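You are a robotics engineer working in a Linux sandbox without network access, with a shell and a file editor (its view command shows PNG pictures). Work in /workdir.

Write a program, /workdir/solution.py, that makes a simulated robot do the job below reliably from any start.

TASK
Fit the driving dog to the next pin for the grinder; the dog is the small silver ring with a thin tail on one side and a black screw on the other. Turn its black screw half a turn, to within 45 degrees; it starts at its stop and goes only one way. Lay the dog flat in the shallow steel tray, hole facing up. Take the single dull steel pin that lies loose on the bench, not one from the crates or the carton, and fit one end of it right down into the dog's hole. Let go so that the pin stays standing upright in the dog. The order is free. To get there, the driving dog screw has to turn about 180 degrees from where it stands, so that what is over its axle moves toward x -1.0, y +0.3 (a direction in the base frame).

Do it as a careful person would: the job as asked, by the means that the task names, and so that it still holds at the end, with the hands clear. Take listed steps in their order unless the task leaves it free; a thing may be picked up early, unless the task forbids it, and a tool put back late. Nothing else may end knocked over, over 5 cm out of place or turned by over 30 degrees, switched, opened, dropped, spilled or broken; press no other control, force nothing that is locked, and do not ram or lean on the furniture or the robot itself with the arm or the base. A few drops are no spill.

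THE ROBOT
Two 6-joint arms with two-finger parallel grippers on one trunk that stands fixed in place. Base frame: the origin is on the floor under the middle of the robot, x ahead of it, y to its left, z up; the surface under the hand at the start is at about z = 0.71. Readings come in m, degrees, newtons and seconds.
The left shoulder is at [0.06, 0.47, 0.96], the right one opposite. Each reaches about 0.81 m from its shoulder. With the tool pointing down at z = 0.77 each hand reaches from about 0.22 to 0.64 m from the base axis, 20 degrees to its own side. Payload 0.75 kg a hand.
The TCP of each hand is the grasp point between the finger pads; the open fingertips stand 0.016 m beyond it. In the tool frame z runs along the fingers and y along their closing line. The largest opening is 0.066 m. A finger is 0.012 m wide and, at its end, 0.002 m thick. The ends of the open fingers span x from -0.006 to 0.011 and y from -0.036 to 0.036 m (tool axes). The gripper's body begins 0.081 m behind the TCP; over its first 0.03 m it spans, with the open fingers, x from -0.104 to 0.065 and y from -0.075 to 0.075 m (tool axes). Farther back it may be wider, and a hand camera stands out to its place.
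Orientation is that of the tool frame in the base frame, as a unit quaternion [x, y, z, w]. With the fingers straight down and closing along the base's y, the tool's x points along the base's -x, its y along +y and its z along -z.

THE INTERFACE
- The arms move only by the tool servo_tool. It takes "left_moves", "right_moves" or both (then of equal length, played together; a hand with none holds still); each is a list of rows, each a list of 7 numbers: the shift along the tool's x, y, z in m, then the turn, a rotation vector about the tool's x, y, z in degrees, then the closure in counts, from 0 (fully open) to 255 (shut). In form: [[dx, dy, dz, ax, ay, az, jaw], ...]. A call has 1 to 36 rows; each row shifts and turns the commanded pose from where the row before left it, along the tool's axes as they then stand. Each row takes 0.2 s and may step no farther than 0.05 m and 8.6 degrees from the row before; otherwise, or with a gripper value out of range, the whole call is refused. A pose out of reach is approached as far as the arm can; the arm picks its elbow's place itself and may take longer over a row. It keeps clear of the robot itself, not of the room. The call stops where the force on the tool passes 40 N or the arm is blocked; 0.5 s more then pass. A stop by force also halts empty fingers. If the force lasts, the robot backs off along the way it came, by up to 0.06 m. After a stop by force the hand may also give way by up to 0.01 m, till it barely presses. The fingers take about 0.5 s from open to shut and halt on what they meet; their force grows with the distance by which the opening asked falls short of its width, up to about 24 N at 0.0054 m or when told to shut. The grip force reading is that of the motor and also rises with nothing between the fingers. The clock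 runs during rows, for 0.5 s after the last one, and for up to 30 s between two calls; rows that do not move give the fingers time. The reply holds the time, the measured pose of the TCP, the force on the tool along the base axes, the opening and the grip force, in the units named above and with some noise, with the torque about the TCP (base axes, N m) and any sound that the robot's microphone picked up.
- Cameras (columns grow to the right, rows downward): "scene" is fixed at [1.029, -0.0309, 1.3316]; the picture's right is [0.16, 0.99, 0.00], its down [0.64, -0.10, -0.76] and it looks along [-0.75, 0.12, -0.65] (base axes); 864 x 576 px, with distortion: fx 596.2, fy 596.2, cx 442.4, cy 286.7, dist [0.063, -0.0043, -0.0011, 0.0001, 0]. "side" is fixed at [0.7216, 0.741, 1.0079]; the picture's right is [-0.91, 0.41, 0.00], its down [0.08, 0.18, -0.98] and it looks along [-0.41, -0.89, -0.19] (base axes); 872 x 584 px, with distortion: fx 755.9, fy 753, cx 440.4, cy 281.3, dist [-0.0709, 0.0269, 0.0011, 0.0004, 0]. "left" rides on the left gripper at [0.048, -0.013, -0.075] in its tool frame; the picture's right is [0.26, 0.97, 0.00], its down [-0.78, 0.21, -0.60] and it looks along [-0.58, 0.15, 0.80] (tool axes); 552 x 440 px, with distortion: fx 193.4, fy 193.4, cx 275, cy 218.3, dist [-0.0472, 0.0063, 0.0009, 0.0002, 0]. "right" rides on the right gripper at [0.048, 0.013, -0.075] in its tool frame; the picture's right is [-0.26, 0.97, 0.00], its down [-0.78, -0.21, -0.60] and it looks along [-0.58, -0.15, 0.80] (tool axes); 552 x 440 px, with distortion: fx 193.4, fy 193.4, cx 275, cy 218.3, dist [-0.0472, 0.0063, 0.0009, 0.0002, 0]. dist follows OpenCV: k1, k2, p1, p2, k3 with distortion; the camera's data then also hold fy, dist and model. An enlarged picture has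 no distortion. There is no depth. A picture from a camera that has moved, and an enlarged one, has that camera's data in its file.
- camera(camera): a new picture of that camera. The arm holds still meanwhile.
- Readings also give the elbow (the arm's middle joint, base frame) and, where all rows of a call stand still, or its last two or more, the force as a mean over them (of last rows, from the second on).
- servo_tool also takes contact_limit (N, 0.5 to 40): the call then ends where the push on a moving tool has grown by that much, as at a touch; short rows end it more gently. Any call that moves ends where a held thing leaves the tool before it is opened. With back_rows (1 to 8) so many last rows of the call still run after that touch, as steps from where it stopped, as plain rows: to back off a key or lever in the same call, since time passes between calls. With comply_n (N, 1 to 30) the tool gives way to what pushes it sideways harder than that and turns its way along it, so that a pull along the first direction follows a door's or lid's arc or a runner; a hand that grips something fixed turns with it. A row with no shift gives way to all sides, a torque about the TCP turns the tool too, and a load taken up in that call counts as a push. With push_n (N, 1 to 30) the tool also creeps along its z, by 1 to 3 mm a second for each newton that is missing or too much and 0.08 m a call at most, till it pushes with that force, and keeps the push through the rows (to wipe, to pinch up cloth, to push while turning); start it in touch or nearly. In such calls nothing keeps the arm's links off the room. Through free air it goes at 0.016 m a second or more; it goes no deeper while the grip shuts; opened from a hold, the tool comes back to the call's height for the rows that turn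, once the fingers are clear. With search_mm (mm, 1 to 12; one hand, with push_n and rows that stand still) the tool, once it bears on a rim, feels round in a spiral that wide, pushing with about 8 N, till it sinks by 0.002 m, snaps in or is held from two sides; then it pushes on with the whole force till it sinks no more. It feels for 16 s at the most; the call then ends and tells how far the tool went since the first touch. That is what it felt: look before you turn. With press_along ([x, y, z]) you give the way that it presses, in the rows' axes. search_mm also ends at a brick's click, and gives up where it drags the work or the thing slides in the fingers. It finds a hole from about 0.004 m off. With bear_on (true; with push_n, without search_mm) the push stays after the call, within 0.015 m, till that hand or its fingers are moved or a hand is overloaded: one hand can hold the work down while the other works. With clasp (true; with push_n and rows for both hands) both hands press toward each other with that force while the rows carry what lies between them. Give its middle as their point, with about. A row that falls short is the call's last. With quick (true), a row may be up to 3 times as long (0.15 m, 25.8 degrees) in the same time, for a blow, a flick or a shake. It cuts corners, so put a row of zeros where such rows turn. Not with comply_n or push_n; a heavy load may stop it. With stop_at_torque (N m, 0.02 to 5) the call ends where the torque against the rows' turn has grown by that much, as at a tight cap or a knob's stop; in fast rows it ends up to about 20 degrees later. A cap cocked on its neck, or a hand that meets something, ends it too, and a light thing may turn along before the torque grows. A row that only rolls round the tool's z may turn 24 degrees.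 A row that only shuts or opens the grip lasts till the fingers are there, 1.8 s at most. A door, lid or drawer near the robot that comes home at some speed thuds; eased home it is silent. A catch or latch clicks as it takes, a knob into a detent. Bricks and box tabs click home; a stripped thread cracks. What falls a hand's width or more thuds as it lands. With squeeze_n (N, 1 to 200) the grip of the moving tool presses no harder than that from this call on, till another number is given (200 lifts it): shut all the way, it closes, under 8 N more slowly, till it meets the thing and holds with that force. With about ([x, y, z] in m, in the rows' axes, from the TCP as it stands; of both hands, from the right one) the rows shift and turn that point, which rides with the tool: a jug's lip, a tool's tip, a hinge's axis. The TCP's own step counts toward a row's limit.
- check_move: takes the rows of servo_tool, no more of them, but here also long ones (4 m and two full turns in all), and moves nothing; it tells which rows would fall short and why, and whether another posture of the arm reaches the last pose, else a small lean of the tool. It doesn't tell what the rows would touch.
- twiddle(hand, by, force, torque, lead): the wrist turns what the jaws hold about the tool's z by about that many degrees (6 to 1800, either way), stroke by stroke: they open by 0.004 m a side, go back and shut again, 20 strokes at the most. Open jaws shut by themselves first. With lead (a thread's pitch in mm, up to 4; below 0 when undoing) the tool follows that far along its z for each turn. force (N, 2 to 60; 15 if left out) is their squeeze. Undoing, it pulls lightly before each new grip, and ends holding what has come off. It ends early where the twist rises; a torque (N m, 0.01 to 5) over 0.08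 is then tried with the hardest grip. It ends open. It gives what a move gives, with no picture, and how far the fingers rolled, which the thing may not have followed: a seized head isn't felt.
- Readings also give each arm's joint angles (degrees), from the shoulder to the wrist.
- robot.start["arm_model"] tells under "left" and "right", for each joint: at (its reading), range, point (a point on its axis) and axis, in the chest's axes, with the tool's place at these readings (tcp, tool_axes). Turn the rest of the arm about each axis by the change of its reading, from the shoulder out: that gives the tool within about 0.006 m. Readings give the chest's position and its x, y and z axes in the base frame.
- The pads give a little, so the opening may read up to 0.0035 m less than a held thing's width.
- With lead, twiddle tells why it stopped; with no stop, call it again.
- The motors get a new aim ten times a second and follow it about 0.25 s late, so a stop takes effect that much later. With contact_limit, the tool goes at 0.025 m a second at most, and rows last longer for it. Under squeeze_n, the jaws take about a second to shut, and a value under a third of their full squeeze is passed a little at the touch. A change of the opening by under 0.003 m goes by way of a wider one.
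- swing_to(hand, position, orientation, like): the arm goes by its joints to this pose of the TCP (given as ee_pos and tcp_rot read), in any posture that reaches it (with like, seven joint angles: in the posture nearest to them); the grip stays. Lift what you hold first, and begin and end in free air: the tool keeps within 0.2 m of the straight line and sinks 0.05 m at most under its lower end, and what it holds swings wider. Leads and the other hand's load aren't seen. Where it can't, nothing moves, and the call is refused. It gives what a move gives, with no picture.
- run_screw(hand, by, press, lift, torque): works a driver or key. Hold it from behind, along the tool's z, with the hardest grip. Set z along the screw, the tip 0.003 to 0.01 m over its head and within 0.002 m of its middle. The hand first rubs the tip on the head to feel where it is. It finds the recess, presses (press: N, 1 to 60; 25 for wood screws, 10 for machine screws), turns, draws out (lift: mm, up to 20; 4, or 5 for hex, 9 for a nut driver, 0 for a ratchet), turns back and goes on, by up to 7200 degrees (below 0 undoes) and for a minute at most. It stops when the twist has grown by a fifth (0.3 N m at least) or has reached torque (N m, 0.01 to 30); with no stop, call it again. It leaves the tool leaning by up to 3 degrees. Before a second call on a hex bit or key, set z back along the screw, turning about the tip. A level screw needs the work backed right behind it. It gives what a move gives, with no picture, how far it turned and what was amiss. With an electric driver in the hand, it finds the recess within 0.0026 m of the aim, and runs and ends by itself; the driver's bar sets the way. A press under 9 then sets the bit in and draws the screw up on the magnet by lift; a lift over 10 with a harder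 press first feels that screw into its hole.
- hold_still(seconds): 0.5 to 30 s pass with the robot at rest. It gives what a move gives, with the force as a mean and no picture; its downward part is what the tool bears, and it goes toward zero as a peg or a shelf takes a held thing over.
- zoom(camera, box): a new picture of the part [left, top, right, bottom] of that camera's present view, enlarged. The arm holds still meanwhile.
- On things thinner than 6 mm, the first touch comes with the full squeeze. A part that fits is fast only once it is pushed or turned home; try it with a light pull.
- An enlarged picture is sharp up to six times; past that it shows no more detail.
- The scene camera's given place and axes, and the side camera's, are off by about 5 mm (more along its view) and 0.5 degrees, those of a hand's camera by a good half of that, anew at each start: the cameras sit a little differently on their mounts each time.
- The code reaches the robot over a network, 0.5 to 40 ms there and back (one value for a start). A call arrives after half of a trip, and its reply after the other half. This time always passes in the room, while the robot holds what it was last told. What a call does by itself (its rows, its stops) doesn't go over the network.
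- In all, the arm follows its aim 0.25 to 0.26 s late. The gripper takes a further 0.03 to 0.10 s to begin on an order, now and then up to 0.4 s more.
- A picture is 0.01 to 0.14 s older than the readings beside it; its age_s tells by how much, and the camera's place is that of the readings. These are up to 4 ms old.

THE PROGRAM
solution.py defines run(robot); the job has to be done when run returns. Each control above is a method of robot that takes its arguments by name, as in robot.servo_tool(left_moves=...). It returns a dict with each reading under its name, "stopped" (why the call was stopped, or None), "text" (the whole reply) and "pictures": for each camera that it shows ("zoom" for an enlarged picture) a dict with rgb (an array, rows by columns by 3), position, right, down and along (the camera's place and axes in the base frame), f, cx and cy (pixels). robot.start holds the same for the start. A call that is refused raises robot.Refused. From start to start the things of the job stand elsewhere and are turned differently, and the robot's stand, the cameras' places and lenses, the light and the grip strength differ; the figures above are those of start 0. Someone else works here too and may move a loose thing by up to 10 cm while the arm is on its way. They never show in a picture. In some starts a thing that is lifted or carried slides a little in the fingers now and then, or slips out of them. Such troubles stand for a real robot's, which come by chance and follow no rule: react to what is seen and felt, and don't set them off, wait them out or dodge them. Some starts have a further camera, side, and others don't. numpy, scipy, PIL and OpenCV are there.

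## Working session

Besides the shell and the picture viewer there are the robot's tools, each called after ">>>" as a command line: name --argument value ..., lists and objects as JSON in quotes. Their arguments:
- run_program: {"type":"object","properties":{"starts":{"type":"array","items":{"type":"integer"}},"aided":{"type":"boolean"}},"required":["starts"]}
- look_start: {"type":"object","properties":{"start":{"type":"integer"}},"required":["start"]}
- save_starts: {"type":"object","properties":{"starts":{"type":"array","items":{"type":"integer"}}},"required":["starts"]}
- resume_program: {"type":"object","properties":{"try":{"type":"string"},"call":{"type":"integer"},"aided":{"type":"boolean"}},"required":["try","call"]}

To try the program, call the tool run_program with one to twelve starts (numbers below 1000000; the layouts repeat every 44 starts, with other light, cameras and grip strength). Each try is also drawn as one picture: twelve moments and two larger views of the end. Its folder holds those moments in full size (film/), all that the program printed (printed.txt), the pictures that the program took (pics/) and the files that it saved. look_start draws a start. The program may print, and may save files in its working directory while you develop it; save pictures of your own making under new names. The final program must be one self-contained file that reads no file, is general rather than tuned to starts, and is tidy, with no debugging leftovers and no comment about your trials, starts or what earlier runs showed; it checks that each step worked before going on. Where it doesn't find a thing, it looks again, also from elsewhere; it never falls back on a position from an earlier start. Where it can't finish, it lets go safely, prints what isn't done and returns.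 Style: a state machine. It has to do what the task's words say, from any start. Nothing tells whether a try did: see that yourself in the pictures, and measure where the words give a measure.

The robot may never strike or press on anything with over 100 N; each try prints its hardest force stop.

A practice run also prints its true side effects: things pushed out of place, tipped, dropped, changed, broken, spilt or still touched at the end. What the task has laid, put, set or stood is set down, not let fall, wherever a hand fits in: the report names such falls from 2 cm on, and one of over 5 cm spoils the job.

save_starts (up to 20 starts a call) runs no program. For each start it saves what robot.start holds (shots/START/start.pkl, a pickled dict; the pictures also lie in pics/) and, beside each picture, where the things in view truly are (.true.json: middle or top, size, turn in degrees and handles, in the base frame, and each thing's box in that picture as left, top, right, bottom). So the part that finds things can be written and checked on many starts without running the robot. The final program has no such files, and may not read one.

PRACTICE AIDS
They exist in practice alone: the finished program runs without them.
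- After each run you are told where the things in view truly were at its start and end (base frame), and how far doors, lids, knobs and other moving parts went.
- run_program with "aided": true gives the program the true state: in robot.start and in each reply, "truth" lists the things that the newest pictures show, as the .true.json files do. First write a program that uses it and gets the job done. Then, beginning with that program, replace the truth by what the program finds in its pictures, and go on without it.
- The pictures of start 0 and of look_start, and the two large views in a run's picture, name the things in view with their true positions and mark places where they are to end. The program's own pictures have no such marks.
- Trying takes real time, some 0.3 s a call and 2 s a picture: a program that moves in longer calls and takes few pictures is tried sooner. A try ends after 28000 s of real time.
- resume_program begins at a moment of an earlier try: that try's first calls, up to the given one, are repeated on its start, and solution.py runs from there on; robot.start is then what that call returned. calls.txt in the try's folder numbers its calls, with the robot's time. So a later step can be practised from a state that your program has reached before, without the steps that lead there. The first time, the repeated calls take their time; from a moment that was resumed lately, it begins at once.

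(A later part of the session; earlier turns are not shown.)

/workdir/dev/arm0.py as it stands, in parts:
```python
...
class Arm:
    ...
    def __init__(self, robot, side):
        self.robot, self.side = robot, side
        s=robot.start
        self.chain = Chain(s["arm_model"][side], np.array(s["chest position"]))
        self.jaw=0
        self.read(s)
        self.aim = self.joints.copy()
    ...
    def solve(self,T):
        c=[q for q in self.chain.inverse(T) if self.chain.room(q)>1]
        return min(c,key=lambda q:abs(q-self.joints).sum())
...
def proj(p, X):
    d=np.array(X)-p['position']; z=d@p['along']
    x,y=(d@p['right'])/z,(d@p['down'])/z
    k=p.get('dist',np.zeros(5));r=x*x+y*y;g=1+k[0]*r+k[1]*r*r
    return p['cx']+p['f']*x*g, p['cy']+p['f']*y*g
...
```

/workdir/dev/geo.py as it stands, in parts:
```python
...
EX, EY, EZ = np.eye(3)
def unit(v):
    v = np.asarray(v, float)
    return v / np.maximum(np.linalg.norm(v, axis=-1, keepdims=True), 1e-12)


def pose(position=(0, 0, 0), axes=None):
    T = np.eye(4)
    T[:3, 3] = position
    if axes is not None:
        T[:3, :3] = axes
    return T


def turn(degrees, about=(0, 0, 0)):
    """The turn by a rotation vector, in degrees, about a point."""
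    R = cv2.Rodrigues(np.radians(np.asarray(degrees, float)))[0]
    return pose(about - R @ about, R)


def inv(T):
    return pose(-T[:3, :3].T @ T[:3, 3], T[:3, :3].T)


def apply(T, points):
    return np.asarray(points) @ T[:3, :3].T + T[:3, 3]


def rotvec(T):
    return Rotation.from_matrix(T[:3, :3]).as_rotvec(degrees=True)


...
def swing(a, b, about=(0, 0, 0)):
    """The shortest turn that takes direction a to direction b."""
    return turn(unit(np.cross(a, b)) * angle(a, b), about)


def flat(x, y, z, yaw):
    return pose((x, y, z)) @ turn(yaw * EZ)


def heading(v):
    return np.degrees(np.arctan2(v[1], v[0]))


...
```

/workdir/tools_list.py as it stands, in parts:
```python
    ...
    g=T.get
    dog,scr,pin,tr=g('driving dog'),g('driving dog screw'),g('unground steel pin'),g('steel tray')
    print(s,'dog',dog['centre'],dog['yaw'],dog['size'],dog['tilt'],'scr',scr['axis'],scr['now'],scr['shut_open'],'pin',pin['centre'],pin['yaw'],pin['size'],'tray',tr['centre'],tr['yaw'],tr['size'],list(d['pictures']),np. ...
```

```bash
cd /workdir/dev; cat > t2.py <<'E'
from arm0 import *
L=pickle.load(open('../runs/007_start0/log.pkl','rb'))
ims=[]
for k,e in enumerate(L[6:]):
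    T=e['arms']['right']['T'];p=e['pic']
    im=(255*(p['rgb'][...,::-1]/255.)**.55).astype(np.uint8).copy()
    st=10 if e['tag']=='f' else 20
    ax=0 if k<2 else 1
    for a in range(-160,161,st):
        for z in range(-240,41,st):
            X=np.zeros(3);X[ax]=a;X[2]=z
            u,v=proj(p,apply(T,X/1000)); cv2.circle(im,(int(u),int(v)),1,(0,0,255),-1)
            if a==-st*8 or (z==20): cv2.putText(im,str(a if z==20 else z),(int(u)-8,int(v)-3),0,0.35,(255,0,0),1)
    ims.append(im[:580])
cv2.imwrite('../pics/a.png',np.vstack([np.hstack(ims[:2]),np.hstack(ims[2:])]))
ims=[]
for e in L[:6]:
    p=e['pic'];a=e['arms'][e['cam']]
    im=(255*(p['rgb'][...,::-1]/255.)**.55).astype(np.uint8).copy()
    for sy in (-1,1):
        for x in (-.006,.006):
            for t in (0,.002):
                u,v=proj(p,apply(a['T'],[x,sy*(a['opening']/2+t),.016])); cv2.circle(im,(int(u),int(v)),2,(0,0,255) if t==0 else (255,0,0),-1)
    ims.append(im)
cv2.imwrite('../pics/b.png',np.vstack([np.hstack(ims[::2]),np.hstack(ims[1::2])]))
E
python3 t2.py
```

```text
(no output)
```

View /workdir/pics/a.png

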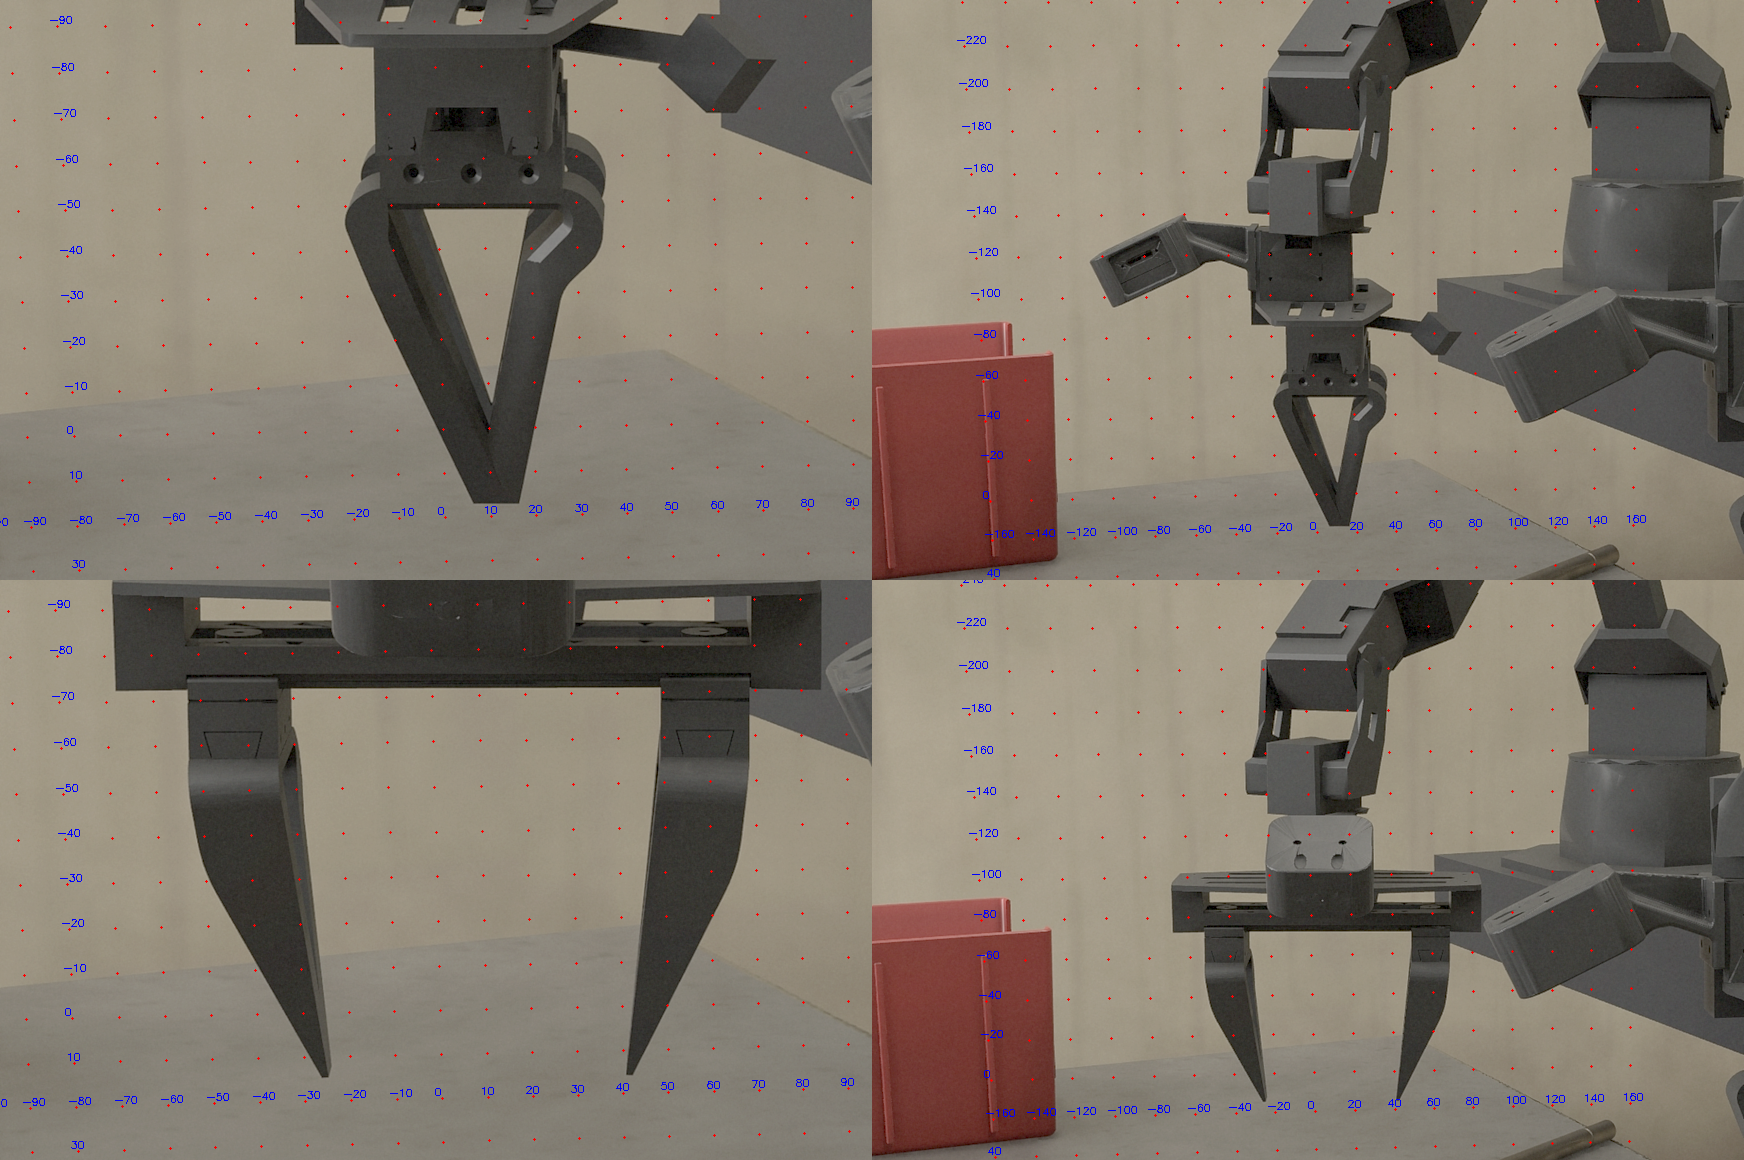

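View /workdir/pics/b.png

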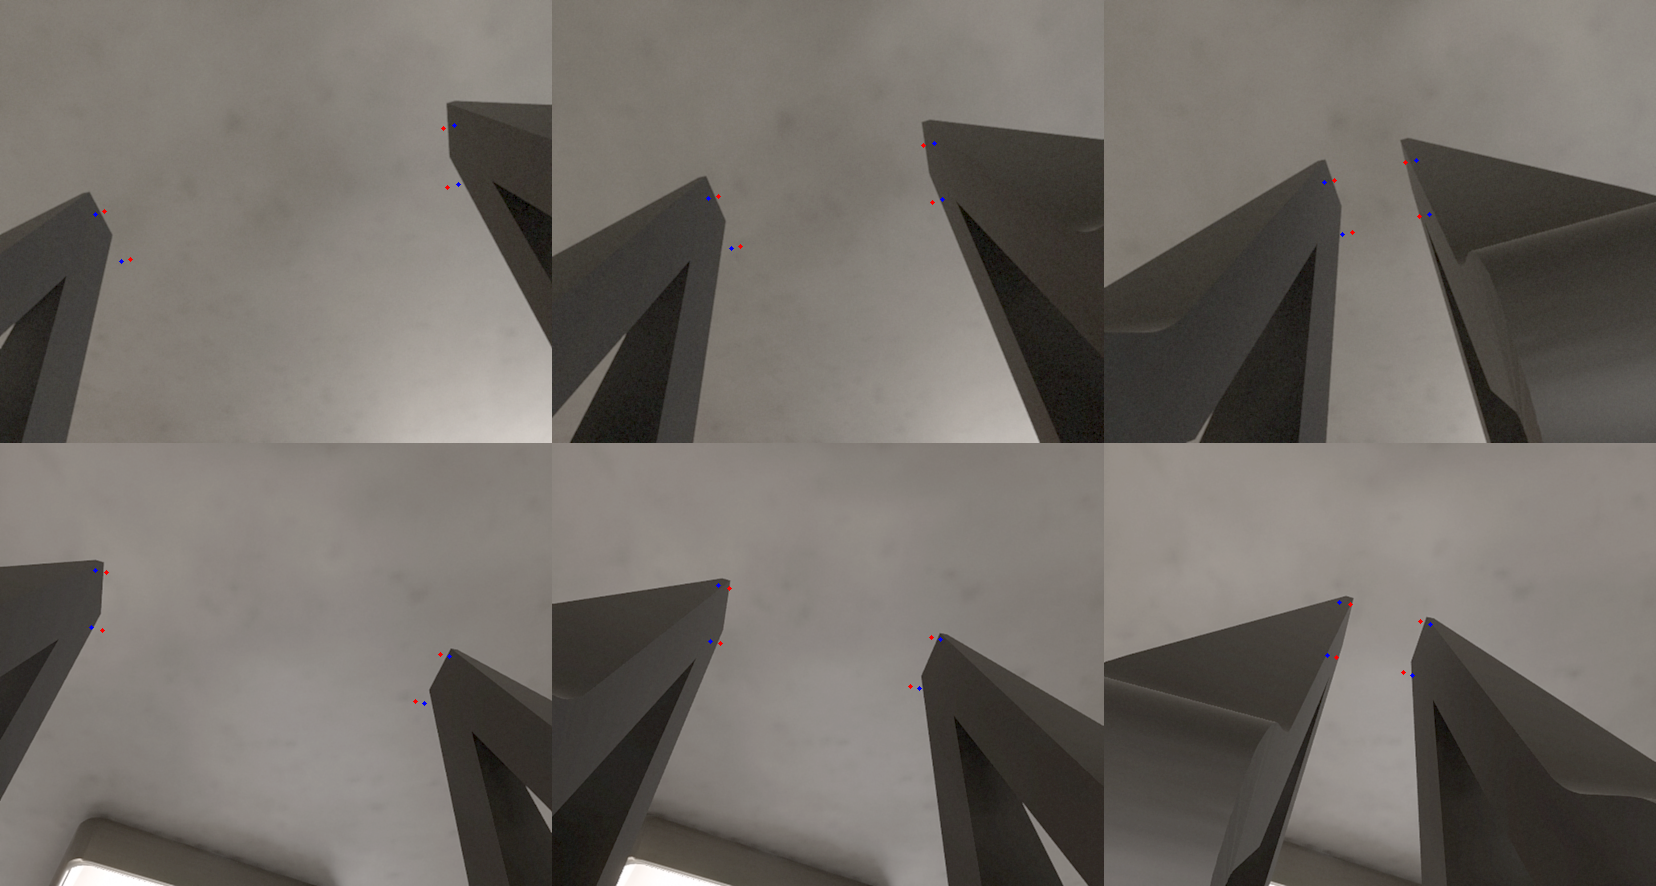

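```bash
cd /workdir/dev; cat > shapes.py <<'E'
from kin import *
from scipy.spatial import ConvexHull

# --------------------------------------------------------------------------- shapes


def segment(a, b, count):
    """Sample points along a straight edge, each with its tangent."""
    a, b = np.asarray(a, float), np.asarray(b, float)
    s = (np.arange(count)[:, None] + 0.5) / count
    return np.hstack([a + s * (b - a), np.tile(unit(b - a), (count, 1))])


def circle(axis, at, radius, count):
    """Sample points round an axis through the origin, each with its tangent."""
    phase = np.linspace(0, 2 * np.pi, count, endpoint=False)[:, None]
    spoke = np.cos(phase) * EY + np.sin(phase) * np.cross(axis, EY)
    return np.hstack([at * axis + radius * spoke, np.cross(axis, spoke)])


def flanks(axis, start, end, radius, count, eye):
    """The two lines that bound a cylinder as seen from the eye."""
    across = eye - (eye @ axis) * axis
    ratio = radius / max(np.linalg.norm(across), radius)
    front = unit(across)
    side = np.cross(axis, front) * np.sqrt(1 - ratio ** 2)
    feet = [radius * (ratio * front + sign * side) for sign in (-1, 1)]
    return np.vstack([segment(foot + start * axis, foot + end * axis, count) for foot in feet])


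def corners(xs, ys, zs):
    return np.array([(x, y, z) for x in xs for y in ys for z in zs], float)


class Solid:
    """A convex body, as the half-spaces that bound it."""

    def __init__(self, planes):
        self.planes = planes

    @classmethod
    def around(cls, points):
        return cls(np.unique(ConvexHull(points).equations.round(7), axis=0))

    @classmethod
    def rod(cls, axis, start, end, radius, bevel=0.0):
        rings = [(start, radius - bevel), (start + bevel, radius), (end - bevel, radius), (end, radius - bevel)]
        return cls.around(np.vstack([circle(axis, at, r, 20)[:, :3] for at, r in rings])).grown(-0.0001)

    def moved(self, T):
        return Solid(self.planes @ inv(T))

    def grown(self, margin):
        return Solid(self.planes - (0, 0, 0, margin))

    def distance(self, points):
        return (points @ self.planes[:, :3].T + self.planes[:, 3]).max(axis=-1)

    def hides(self, eye, points):
        outside = points @ self.planes[:, :3].T + self.planes[:, 3]
        rate = (eye - points) @ self.planes[:, :3].T + 1e-12
        cut = -outside / rate
        return np.where(rate < 0, cut, 0).max(axis=1, initial=0) < np.where(rate > 0, cut, 1).min(axis=1, initial=1)


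class Dog:
    """Origin in the middle of the ring, x toward the screw, z along the hole."""

    name = "dog"
    RING, BORE, REST = 0.017, 0.0065, 0.007
    TAIL, TAIL_END = 0.0035, -0.050
    HEAD, HEAD_START, HEAD_END = 0.0067, 0.023, 0.035
    period, yaw_step = 360, 8
    bounds = corners((TAIL_END, HEAD_END), (-RING, RING), (-REST, REST))
    solids = [Solid.rod(EZ, -REST, REST, RING, 0.001), Solid.rod(EX, TAIL_END, HEAD_START, TAIL - 0.0005),
              Solid.rod(EX, HEAD_START, HEAD_END, HEAD - 0.0003)]
    rims = np.vstack([circle(EZ, s * z, r, n) for s in (-1, 1) for z, r, n in
                      ((0.007, 0.016, 36), (0.006, 0.017, 36), (0.007, 0.0071, 20))]
                     + [circle(EX, TAIL_END + 0.0003, TAIL - 0.0003, 8), circle(EX, HEAD_START, HEAD - 0.0002, 18),
                        circle(EX, HEAD_END, HEAD - 0.0002, 18)])
    halo = np.vstack([segment((-0.06, s * 0.018, 0), (-0.03, s * 0.018, 0), 3) for s in (-1, 1)]
                     + [segment((-0.03, s * 0.04, 0), (0.05, s * 0.04, 0), 6) for s in (-1, 1)]
                     + [segment((x, -0.012, 0), (x, 0.012, 0), 4) for x in (-0.066, 0.054)])[:, :3]

    def edges(self, eye):
        return np.vstack([self.rims, flanks(EZ, -0.006, 0.006, self.RING, 5, eye),
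                          flanks(EX, self.TAIL_END + 0.001, -self.RING, self.TAIL, 12, eye),
                          flanks(EX, self.HEAD_START, self.HEAD_END, self.HEAD, 6, eye)])


class Pin:
    """Origin in the middle, x along the pin."""

    name = "pin"
    HALF, REST = 0.075, 0.006
    period, yaw_step = 180, 1.5
    bounds = corners((-HALF, HALF), (-REST, REST), (-REST, REST))
    solids = [Solid.rod(EX, -HALF, HALF, REST, 0.001)]
    rims = np.vstack([circle(EX, x, 0.005, 16) for x in (-HALF, HALF)])
    halo = np.vstack([segment((-0.08, y, 0), (0.08, y, 0), 6) for y in (-0.03, -0.02, 0.02, 0.03)]
                     + [segment((x, -0.012, 0), (x, 0.012, 0), 6) for x in (-0.092, 0.092)])[:, :3]

    def edges(self, eye):
        return np.vstack([self.rims, flanks(EX, 0.001 - self.HALF, self.HALF - 0.001, self.REST, 40, eye)])


class Tray:
    """Origin in the middle of the rim, x along the long side."""

    name = "tray"
    LONG, WIDE, WALL, REST, FLOOR = 0.1, 0.065, 0.003, 0.025, 0.003
    period, yaw_step = 180, 1.5
    bounds = corners((-LONG, LONG), (-WIDE, WIDE), (-REST, 0))
    solids = [Solid.around(bounds).grown(-0.002)]
    halo = circle(EZ, 0, 1, 24)[:, :3] * (0.17, 0.135, 0)

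    def edges(self, eye):
        lines = []
        for inset, z in ((0.0003, -0.0003), (self.WALL - 0.0003, -0.0003), (0.0005, 0.001 - self.REST)):
            x, y = self.LONG - inset, self.WIDE - inset
            for s in (-1, 1):
                lines += [segment((0.008 - x, s * y, z), (x - 0.008, s * y, z), 14),
                          segment((s * x, 0.008 - y, z), (s * x, y - 0.008, z), 10)]
        return np.vstack(lines)


class Fingers:
    """The two fingers at a given opening, in the tool frame."""

    TIP = np.array([(-0.002, 0, 0.016), (0.0085, 0, 0.016), (0.0085, 0.0015, 0.016), (-0.002, 0.0015, 0.016)])
    KNEE = np.array([(-0.021, 0.005, -0.028), (0.0175, 0.005, -0.028), (0.0175, 0.022, -0.028), (-0.021, 0.022, -0.028)])
    ROOT = corners((-0.029, 0.027), (0.007, 0.026), (-0.044, -0.056))

    def __init__(self, opening):
        self.sides = [pose((0, s * opening / 2, 0), np.diag([1, s, 1])) for s in (-1, 1)]
        parts = [Solid.around(np.vstack([self.KNEE, end])).grown(-0.0001) for end in (self.TIP, self.ROOT)]
        self.solids = [part.moved(side) for part in parts for side in self.sides]
        self.bounds = corners((-0.008, 0.012), (-opening / 2 - 0.006, opening / 2 + 0.006), (0, 0.016))

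    def edges(self, eye):
        lines = [(self.TIP[0], self.TIP[1], 8)] + [(a, a + 0.5 * (b - a), 12) for a, b in zip(self.TIP, self.KNEE)]
        return np.vstack([segment(apply(side, a), apply(side, b), n) for a, b, n in lines for side in self.sides])


DOG, PIN, TRAY = Dog(), Pin(), Tray()
E
cat > vision.py <<'E'
from shapes import *
from collections import namedtuple

# --------------------------------------------------------------------------- vision

Fit = namedtuple("Fit", "pose quality seen")
DOWNWARD = np.diag([1., -1, -1])
BINS = 12


class View:
    """A picture with its camera, and the solids known to stand in the camera's way."""

    def __init__(self, image, frame, focus, centre, lens=(0, 0, 0, 0, 0), screens=()):
        self.image, self.frame, self.lens, self.screens = image, frame, lens, list(screens)
        self.focus, self.centre = np.asarray(focus, float), np.asarray(centre, float)
        self.size = np.array(image.shape[1::-1])
        self.slopes = {}

    @classmethod
    def of(cls, picture):
        axes = Rotation.from_matrix(np.column_stack([picture[k] for k in ("right", "down", "along")])).as_matrix()
        return cls(np.asarray(picture["rgb"], np.float32), pose(picture["position"], axes),
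                   (picture["f"], picture.get("fy", picture["f"])), (picture["cx"], picture["cy"]),
                   picture.get("dist", (0, 0, 0, 0, 0)))

    @property
    def eye(self):
        return self.frame[:3, 3]

    def project(self, points):
        local = (points - self.eye) @ self.frame[:3, :3]
        x, y = np.moveaxis(local[..., :2] / np.maximum(local[..., 2:], 1e-3), -1, 0)
        k1, k2, p1, p2, k3 = self.lens
        r = np.minimum(x * x + y * y, 4)
        gain = 1 + r * (k1 + r * (k2 + r * k3)) + 2 * p1 * np.clip(y, -2, 2) + 2 * p2 * np.clip(x, -2, 2)
        return np.stack([x * gain + p2 * r, y * gain + p1 * r], -1) * self.focus + self.centre

    def holds(self, pixels, border=3):
        return ((pixels > border) & (pixels < self.size - 1 - border)).all(axis=-1)

    def flattened(self, axes, middle, half, step):
        """The picture redrawn on the plane through a point, at so many metres a pixel."""
        half = np.ceil(np.asarray(half) / step)
        grid = np.stack(np.meshgrid(np.arange(-half[0], half[0] + 1), np.arange(-half[1], half[1] + 1)), -1)
        source = self.project(middle + step * grid @ axes[:, :2].T).astype(np.float32)
        shrink = step * self.focus[0] / np.linalg.norm(middle - self.eye)
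        image = cv2.GaussianBlur(self.image, (0, 0), max(0.3, 0.4 * shrink))
        local = (middle - self.eye) @ axes
        return View(cv2.remap(image, source, None, cv2.INTER_CUBIC, borderMode=cv2.BORDER_REPLICATE),
                    pose(self.eye, axes), [local[2] / step] * 2, half - local[:2] / step, screens=self.screens)

    def slope(self, blur):
        """The picture's gradients, in units of what a plain surface shows."""
        if blur not in self.slopes:
            image = cv2.GaussianBlur(self.image, (0, 0), blur)
            gx, gy = (cv2.Scharr(image, -1, *order) / 32 for order in ((1, 0), (0, 1)))
            plain = np.percentile(np.sqrt((gx[::3, ::3] ** 2 + gy[::3, ::3] ** 2).sum(-1)), 35) + 0.25
            self.slopes[blur] = gx / plain, gy / plain
        return self.slopes[blur]

    def edge_maps(self):
        """For each direction, how surely an edge facing that way passes each pixel."""
        gx, gy = self.slope(0.8)
        maps = []
        for phase in np.arange(BINS) * np.pi / BINS:
            c, s = math.cos(phase), math.sin(phase)
            across = contrast(gx, gy, c, s)
            beside = [cv2.warpAffine(across, np.float32([[1, 0, k * c], [0, 1, k * s]]), across.shape[::-1])
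                      for k in (-1, 1)]
            ridge = certainty(across) * (across > 0.9 * np.maximum(*beside))
            maps.append(cv2.GaussianBlur(cv2.dilate(ridge, cv2.getStructuringElement(cv2.MORPH_CROSS, (3, 3))), (0, 0), 0.9))
        return maps

    def outline(self, model, T):
        """A model's visible edge samples: own points, pixels and normals, and the share not screened off."""
        eye = apply(inv(T), self.eye)
        edges = model.edges(eye)
        for solid in model.solids:
            edges = edges[~solid.hides(eye, edges[:, :3])]
        points = apply(T, edges[:, :3])
        pixels = self.project(points)
        free = self.holds(pixels)
        for solid in self.screens:
            free &= ~solid.hides(self.eye, points)
        along = unit(self.project(points + 1e-4 * edges[:, 3:] @ T[:3, :3].T) - pixels)
        return edges[free, :3], pixels[free], along[free, ::-1] * (1, -1), free.mean()

    def crossings(self, pixels, normals, reach, blur):
        """Where edges cross each normal within reach, and how surely."""
        steps = np.arange(-reach - 1, reach + 2, dtype=float)
        line = pixels[:, None] + steps[:, None] * normals[:, None]
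        aside = blur * 2 * normals[:, None, ::-1] * (1, -1)
        gx, gy = (sum(cv2.remap(g, (line + k * aside).astype(np.float32), None, cv2.INTER_CUBIC) for k in (-1, 0, 1)) / 3
                  for g in self.slope(blur))
        profile = contrast(gx, gy, normals[:, 0, None, None], normals[:, 1, None, None])
        before, here, after = profile[:, :-2], profile[:, 1:-1], profile[:, 2:]
        peak = (here > before) & (here >= after)
        where = steps[1:-1] + peak * 0.5 * (after - before) / np.maximum(2 * here - before - after, 1e-6)
        return where, peak * certainty(1.5 * here)


def contrast(gx, gy, c, s):
    across, along = (np.sqrt(np.einsum("...k,...k", g, g)) for g in (gx * c + gy * s, gy * c - gx * s))
    return np.maximum(across - along, 0) * (along < 0.5 * across)


def certainty(strength):
    return strength ** 2 / (strength ** 2 + 7)


def search(view, model, guesses, reach, keep, crowding=0.0):
    """Slide each guess over a flattened view; the best-matching poses with their scores."""
    step = ((guesses[0][:3, 3] - view.eye) @ view.frame[:3, 2]) / view.focus[0]
    r = int(np.ceil(reach / step))
    maps = [np.pad(m, r) for m in view.edge_maps()]
    clutter = np.max(maps, axis=0)
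    found = []
    for T in guesses:
        _, pixels, normals, seen = view.outline(model, T)
        if len(pixels) < 12:
            continue
        bins = np.round(np.arctan2(normals[:, 1], normals[:, 0]) * BINS / np.pi).astype(int) % BINS
        score = np.zeros((2 * r + 1, 2 * r + 1), np.float32)
        for (u, v), k in zip(np.round(pixels).astype(int), bins):
            score += maps[k][v:v + 2 * r + 1, u:u + 2 * r + 1]
        score *= seen ** 0.3 / len(pixels)
        if crowding:
            halo = view.project(apply(T, model.halo))
            for u, v in np.round(halo[view.holds(halo)]).astype(int):
                score -= crowding / len(halo) * clutter[v:v + 2 * r + 1, u:u + 2 * r + 1]
        _, best, _, where = cv2.minMaxLoc(score)
        depth = (T[:3, 3] - view.eye) @ view.frame[:3, 2]
        found.append((best, pose(view.frame[:3, :2] @ (np.array(where) - r) * depth / view.focus[0]) @ T))
    return sorted(found, key=lambda item: -item[0])[:keep]


def refine(view, model, T, prior, spread, widths=(6, 4, 3, 2, 1.5, 1, 1, 0.8)):
    """Pull a pose onto the picture's edges. The spread (mm and degrees, own axes) ties it to the prior."""
    tie = 1 / np.asarray(spread, float) ** 2
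    nudges = [pose(1e-4 * e) for e in np.eye(3)] + [turn(0.1 * e) for e in np.eye(3)]
    for width in widths:
        points, pixels, normals, seen = view.outline(model, T)
        if len(points) < 12:
            return Fit(T, 0.0, seen)
        where, sure = view.crossings(pixels, normals, int(2.5 * width + 1), 1.8 if width > 2 else 1.0)
        J = np.column_stack([10 * ((view.project(apply(T @ n, points)) - pixels) * normals).sum(1) for n in nudges])
        away = inv(prior) @ T
        away = np.r_[1000 * away[:3, 3], rotvec(away)]
        step = np.zeros(6)
        for _ in range(4):
            pull = sure * np.exp(-0.5 * ((where - (J @ step)[:, None]) / width) ** 2)
            support = pull.max(axis=1)
            pull = pull ** 2 / ((pull ** 2).sum(axis=1, keepdims=True) + 0.08) / (1 + width ** 2)
            step = np.linalg.solve((J.T * pull.sum(1)) @ J + np.diag(tie), J.T @ (pull * where).sum(1) - tie * away)
        T = T @ pose(step[:3] / 1000) @ turn(step[3:])
    return Fit(T, float(support.mean()), seen)
E
cat > dbg.py <<'E'
from vision import *
import pickle,json,glob,time
np.set_printoptions(precision=2,suppress=True,linewidth=200)
def start(s): return pickle.load(open(f'/workdir/shots/{s}/start.pkl','rb'))
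def truth_poses(things):
    T={}
    for t in things:
        if 'centre' not in t: continue
        if t['name']=='driving dog': T['dog']=flat(*t['centre'],t['yaw'])@pose((0.0165,0,0))
        if t['name']=='unground steel pin': T['pin']=flat(*t['centre'],t['yaw'])
        if t['name']=='steel tray': T['tray']=flat(*t['centre'][:2],0.735,t['yaw'])
    return T
def truth(s): return truth_poses([t for f in glob.glob(f'/workdir/shots/{s}/pics/*.true.json') for t in json.load(open(f))['things']])
def draw(view,items,scale=1,g=0.7,text=''):
    im=(255*(np.clip(view.image[...,::-1],0,255)/255.)**g).astype(np.uint8)
    im=cv2.resize(im,None,fx=scale,fy=scale,interpolation=cv2.INTER_CUBIC)
    for k,(m,T) in enumerate(items):
        for p in view.outline(m,T)[1]:
            cv2.circle(im,tuple(np.round(((p+.5)*scale-.5)*16).astype(int)),14,[(0,0,255),(0,255,0),(255,100,0),(0,255,255)][k%4],-1,cv2.LINE_AA,4)
    cv2.putText(im,text,(3,14),0,0.5,(0,255,255),1)
    return im
def sheet(ims,cols,name='a',w=None):
    if w: ims=[cv2.resize(i,None,fx=w/i.shape[1],fy=w/i.shape[1],interpolation=cv2.INTER_AREA) for i in ims]
    h=max(i.shape[0] for i in ims);w=max(i.shape[1] for i in ims)
    ims=[cv2.copyMakeBorder(i,0,h-i.shape[0],0,w-i.shape[1],0) for i in ims]
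    while len(ims)%cols: ims.append(np.zeros_like(ims[0]))
    cv2.imwrite(f'/workdir/pics/{name}.png',np.vstack([np.hstack(ims[i:i+cols]) for i in range(0,len(ims),cols)]))
E
cat > t3.py <<'E'
from dbg import *
import sys
cv2.setNumThreads(1)
for s in range(int(sys.argv[1]),48,2):
    v=View.of(start(s)['pictures']['scene']);tr=truth(s);out=f'{s:2d}'
    for m in (DOG,PIN,TRAY):
        t0=time.time()
        z=0.71+m.REST
        f=v.flattened(DOWNWARD,np.array([0.47,0,z]),(0.42,0.62),0.0015)
        G=[flat(x,y,z,a) for x in (0.27,0.47,0.67) for y in (-0.4,-0.2,0,0.2,0.4) for a in np.arange(0,m.period,m.yaw_step)]
        R=search(f,m,G,0.1,2000,0.8)
        good=[r for r in R if np.linalg.norm((r[1]-tr[m.name])[:3,3])<0.03]
        bad=[r for r in R if np.linalg.norm((r[1]-tr[m.name])[:3,3])>=0.05]
        if good:
            g=good[0];e=(heading(g[1][:3,0])-heading(tr[m.name][:3,0])+m.period/2)%m.period-m.period/2
            out+=f' | {m.name} {g[0]:.2f} vs {bad[0][0]:.2f} {"!!" if g[0]<bad[0][0] else "  "} d={np.linalg.norm((g[1]-tr[m.name])[:3,3])*1000:2.0f} a={e:4.0f}'
        else: out+=f' | {m.name} none'
    print(out,f'{time.time()-t0:.1f}s',flush=True)
E
export OMP_NUM_THREADS=1 OPENBLAS_NUM_THREADS=1; python3 t3.py 0 > o0 & python3 t3.py 1 > o1; wait; sort -n o0 o1
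```

```text
 0 | dog 0.52 vs 0.26    d= 5 a=  -1 | pin 0.65 vs 0.52    d= 7 a=  -0 | tray 0.68 vs 0.28    d= 3 a=  -1 2.7s
 1 | dog 0.57 vs 0.16    d= 1 a=   4 | pin 0.71 vs 0.51    d= 2 a=   0 | tray 0.69 vs 0.27    d= 1 a=   2 2.8s
 2 | dog 0.57 vs 0.17    d=15 a=  -2 | pin 0.73 vs 0.54    d=13 a=   0 | tray 0.67 vs 0.30    d=12 a=  -0 2.8s
 3 | dog 0.54 vs 0.31    d= 8 a=  -4 | pin 0.73 vs 0.47    d= 7 a=  -2 | tray 0.70 vs 0.35    d= 6 a=  -1 2.8s
 4 | dog 0.39 vs 0.21    d= 6 a=   1 | pin 0.59 vs 0.40    d= 6 a=   0 | tray 0.53 vs 0.21    d= 6 a=   0 3.7s
 5 | dog 0.48 vs 0.39    d=10 a=   4 | pin 0.69 vs 0.53    d=10 a=   2 | tray 0.63 vs 0.30    d= 6 a=   0 3.0s
 6 | dog 0.50 vs 0.33    d= 7 a=  -2 | pin 0.63 vs 0.52    d= 8 a=  -0 | tray 0.64 vs 0.34    d=13 a=   0 2.8s
 7 | dog 0.58 vs 0.23    d= 6 a=   3 | pin 0.72 vs 0.61    d= 7 a=  -0 | tray 0.70 vs 0.26    d= 4 a=  -1 2.9s
 8 | dog 0.54 vs 0.22    d=12 a=  -8 | pin 0.61 vs 0.55    d=12 a=   2 | tray 0.68 vs 0.34    d=11 a=  -0 3.4s
 9 | dog 0.59 vs 0.35    d= 3 a=  -3 | pin 0.69 vs 0.52    d= 1 a=   0 | tray 0.64 vs 0.28    d= 5 a=   1 3.0s
10 | dog 0.59 vs 0.24    d= 3 a=   4 | pin 0.75 vs 0.61    d= 2 a=  -0 | tray 0.72 vs 0.32    d= 1 a=  -1 3.4s
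11 | dog 0.51 vs 0.18    d= 7 a=  -2 | pin 0.57 vs 0.56    d= 4 a=   1 | tray 0.65 vs 0.29    d= 5 a=   1 3.0s
12 | dog 0.52 vs 0.16    d=25 a=   0 | pin 0.57 vs 0.49    d=25 a=   1 | tray 0.65 vs 0.34    d=20 a=   0 2.8s
13 | dog 0.58 vs 0.27    d=19 a=  -1 | pin 0.59 vs 0.56    d=18 a=   1 | tray 0.66 vs 0.32    d=13 a=   2 3.0s
14 | dog 0.60 vs 0.25    d= 6 a=  -1 | pin 0.67 vs 0.48    d= 6 a=  -1 | tray 0.53 vs 0.22    d= 7 a=  -0 2.9s
15 | dog 0.60 vs 0.36    d= 7 a=   3 | pin 0.59 vs 0.58    d= 7 a=   1 | tray 0.55 vs 0.34    d= 5 a=  -0 3.2s
16 | dog 0.56 vs 0.21    d=15 a=  -6 | pin 0.67 vs 0.58    d=16 a=   0 | tray 0.64 vs 0.26    d=13 a=  -2 2.8s
17 | dog 0.49 vs 0.16    d=22 a=  -2 | pin 0.69 vs 0.43    d=20 a=   1 | tray 0.55 vs 0.34    d=15 a=   0 3.1s
18 | dog 0.58 vs 0.15    d=16 a=   1 | pin 0.61 vs 0.45    d=17 a=   0 | tray 0.62 vs 0.29    d=14 a=   0 2.8s
19 | dog 0.54 vs 0.38    d= 2 a=   1 | pin 0.61 vs 0.63 !! d= 5 a=  -0 | tray 0.69 vs 0.27    d= 2 a=  -2 3.5s
20 | dog 0.45 vs 0.28    d=17 a=   0 | pin 0.69 vs 0.50    d=15 a=   0 | tray 0.70 vs 0.35    d=13 a=  -1 3.0s
21 | dog 0.59 vs 0.34    d=13 a=  -1 | pin 0.64 vs 0.50    d=15 a=   0 | tray 0.64 vs 0.34    d=12 a=   0 2.8s
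22 | dog 0.50 vs 0.25    d=12 a=  -5 | pin 0.75 vs 0.59    d=17 a=  -0 | tray 0.59 vs 0.41    d=13 a=  -2 3.7s
23 | dog 0.49 vs 0.26    d=16 a= -13 | pin 0.66 vs 0.51    d=12 a=   1 | tray 0.64 vs 0.29    d=10 a=   0 3.2s
24 | dog 0.55 vs 0.24    d=11 a=   4 | pin 0.65 vs 0.43    d= 6 a=  -0 | tray 0.64 vs 0.31    d= 9 a=   0 2.8s
25 | dog 0.55 vs 0.25    d= 9 a=   5 | pin 0.69 vs 0.51    d=11 a=  -1 | tray 0.68 vs 0.30    d=11 a=   0 3.3s
26 | dog 0.55 vs 0.15    d=12 a=  -1 | pin 0.69 vs 0.54    d=10 a=   0 | tray 0.64 vs 0.36    d=10 a=  -0 2.8s
27 | dog 0.48 vs 0.17    d= 9 a=  -3 | pin 0.69 vs 0.50    d= 9 a=  -0 | tray 0.57 vs 0.38    d=19 a=   0 3.0s
28 | dog 0.59 vs 0.46    d= 9 a=   0 | pin 0.66 vs 0.58    d= 9 a=   0 | tray 0.68 vs 0.39    d=10 a=   1 4.0s
29 | dog 0.53 vs 0.33    d= 5 a=   1 | pin 0.75 vs 0.50    d= 3 a=   0 | tray 0.64 vs 0.34    d= 5 a=  -1 2.9s
30 | dog 0.55 vs 0.22    d= 3 a=   0 | pin 0.74 vs 0.51    d= 3 a=   0 | tray 0.65 vs 0.30    d= 0 a=   1 3.0s
31 | dog 0.62 vs 0.19    d= 8 a=  -8 | pin 0.69 vs 0.49    d= 6 a=   1 | tray 0.61 vs 0.33    d= 8 a=   1 3.1s
32 | dog 0.65 vs 0.20    d= 6 a=   0 | pin 0.65 vs 0.57    d= 8 a=   1 | tray 0.63 vs 0.37    d= 7 a=   0 2.8s
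33 | dog 0.54 vs 0.19    d=10 a=   0 | pin 0.66 vs 0.60    d=11 a=  -2 | tray 0.53 vs 0.29    d=13 a=   0 2.7s
34 | dog 0.61 vs 0.20    d= 4 a=   1 | pin 0.66 vs 0.61    d= 3 a=   1 | tray 0.68 vs 0.30    d= 2 a=  -0 4.3s
35 | dog 0.61 vs 0.20    d= 6 a=   3 | pin 0.63 vs 0.55    d= 7 a=   0 | tray 0.60 vs 0.41    d= 3 a=   0 2.8s
36 | dog 0.53 vs 0.34    d=12 a=   1 | pin 0.73 vs 0.53    d=12 a=   2 | tray 0.71 vs 0.33    d= 9 a=   2 2.8s
37 | dog 0.61 vs 0.24    d=17 a=   1 | pin 0.66 vs 0.50    d=16 a=   1 | tray 0.67 vs 0.28    d=17 a=   0 4.4s
38 | dog 0.60 vs 0.19    d= 7 a=   6 | pin 0.72 vs 0.48    d= 7 a=  -0 | tray 0.55 vs 0.29    d= 9 a=   0 2.8s
39 | dog 0.44 vs 0.16    d=17 a=   6 | pin 0.68 vs 0.45    d=15 a=  -2 | tray 0.65 vs 0.35    d=16 a=   0 2.7s
40 | dog 0.38 vs 0.20    d= 9 a=   0 | pin 0.72 vs 0.52    d= 7 a=   0 | tray 0.70 vs 0.30    d=10 a=   0 3.0s
41 | dog 0.53 vs 0.19    d=10 a=   1 | pin 0.70 vs 0.66    d= 6 a=   1 | tray 0.68 vs 0.28    d= 6 a=   0 2.8s
42 | dog 0.56 vs 0.22    d=12 a=  -5 | pin 0.59 vs 0.49    d=13 a=   1 | tray 0.69 vs 0.36    d=12 a=   0 2.9s
43 | dog 0.54 vs 0.21    d= 2 a=  -4 | pin 0.67 vs 0.50    d= 2 a=  -1 | tray 0.68 vs 0.41    d= 1 a=   0 2.9s
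44 | dog 0.41 vs 0.24    d=10 a=  -1 | pin 0.61 vs 0.50    d=12 a=   1 | tray 0.67 vs 0.27    d= 7 a=   0 2.7s
45 | dog 0.45 vs 0.18    d=11 a=   4 | pin 0.68 vs 0.52    d=12 a=   0 | tray 0.57 vs 0.30    d= 9 a=   2 2.8s
46 | dog 0.48 vs 0.18    d=10 a=  -2 | pin 0.60 vs 0.47    d=11 a=   2 | tray 0.70 vs 0.26    d=10 a=   1 3.0s
47 | dog 0.55 vs 0.37    d= 5 a=  -4 | pin 0.74 vs 0.50    d= 3 a=  -0 | tray 0.70 vs 0.34    d= 4 a=   0 2.7s
```

```bash
cd /workdir/dev; cat >> vision.py <<'E'


def locate(view, model, guess, spread, reach, level=False, yaws=(0,)):
    """Find a model within reach of a guess. With level, it is slid along the bench rather than across the view."""
    middle = guess[:3, 3]
    ray = unit(middle - view.eye)
    axes = DOWNWARD if level else (swing(view.frame[:3, 2], ray) @ view.frame)[:3, :3]
    size = np.linalg.norm(model.bounds, axis=1).max()
    stretch = 1.25 + (0.4 * (1 + ray[2]) if level else 0)
    coarse = view.flattened(axes, middle, [stretch * size + reach] * 2, max(0.00025, size / 110))
    scatter = np.random.default_rng(0).uniform(-1.6, 1.6, (max(60 // len(yaws), 1), 6)) * spread
    scatter[0] = 0
    guesses = [pose(0 * ray if level else ray * (ray @ guess[:3, :3] @ d[:3]) / 1000) @ guess @ turn(yaw * EZ) @ turn(d[3:])
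               for yaw in yaws for d in scatter]
    fits = []
    for _, T in search(coarse, model, guesses, reach, 5):
        prior = guess @ turn(heading((inv(guess) @ T)[:3, 0]) * EZ) if len(yaws) > 1 else guess
        fits.append(refine(view, model, T, prior, spread))
    return max(fits, key=lambda fit: fit.quality * fit.seen ** 0.2, default=Fit(guess, 0.0, 0.0))
E
cat >> dbg.py <<'E'
def pic(path):
    p=json.load(open(path[:-4]+'.json'));p['rgb']=cv2.imread(path)[...,::-1];return View.of(p)
def crop(v,m,T,im,scale,mar=15):
    P=v.outline(m,T)[1];a=np.maximum(P.min(0)-mar,0)*scale;b=(P.max(0)+mar)*scale
    return im[int(a[1]):int(b[1]),int(a[0]):int(b[0])]
E
cat > t4.py <<'E'
from dbg import *
ims=[]
T=truth(0)['dog']
items=[(pic(f'../runs/004_start0/pics/00{k}_zoom.png'),T,True) for k in (1,2)]
L=pickle.load(open('../runs/006_start0/log.pkl','rb'))
for k in (3,5,7,10):
    e=L[k];v=View.of(e['pic'])
    if e['cam']=='right': v.screens=[s.moved(e['T']) for s in Fingers(e['opening']).solids]
    items.append((v,truth_poses(e['truth'])['dog'],e['cam']!='right'))
for v,T,fixed in items:
    t0=time.time()
    f=locate(v,DOG,T,(10,10,10,.5,.5,4) if fixed else (10,10,10,4,4,4),0.025)
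    D=inv(T)@f.pose
    print(round(f.quality,2),round(f.seen,2),D[:3,3]*1000,rotvec(D),time.time()-t0)
    ims.append(crop(v,DOG,f.pose,draw(v,[(DOG,f.pose)],3),3))
sheet(ims,2,w=900)
E
python3 t4.py
```

```text
0.63 1.0 [-3.52 -0.7   2.12] [-0.08  0.33  0.21] 0.2942087650299072
0.68 1.0 [-3.04  8.11  0.89] [ 0.33 -0.03 -0.06] 0.2920408248901367
0.63 0.79 [0.41 2.64 0.78] [-0.5  -1.45  1.85] 0.2550199031829834
0.64 1.0 [7.4  4.63 0.43] [ 0.06 -0.46 -0.61] 0.28945231437683105
0.56 0.93 [-7.49  3.94 -0.49] [-0.4   1.03 -0.3 ] 0.274294376373291
0.55 0.88 [-6.96  3.53 -0.65] [-0.48  1.01  0.22] 0.27852725982666016
```

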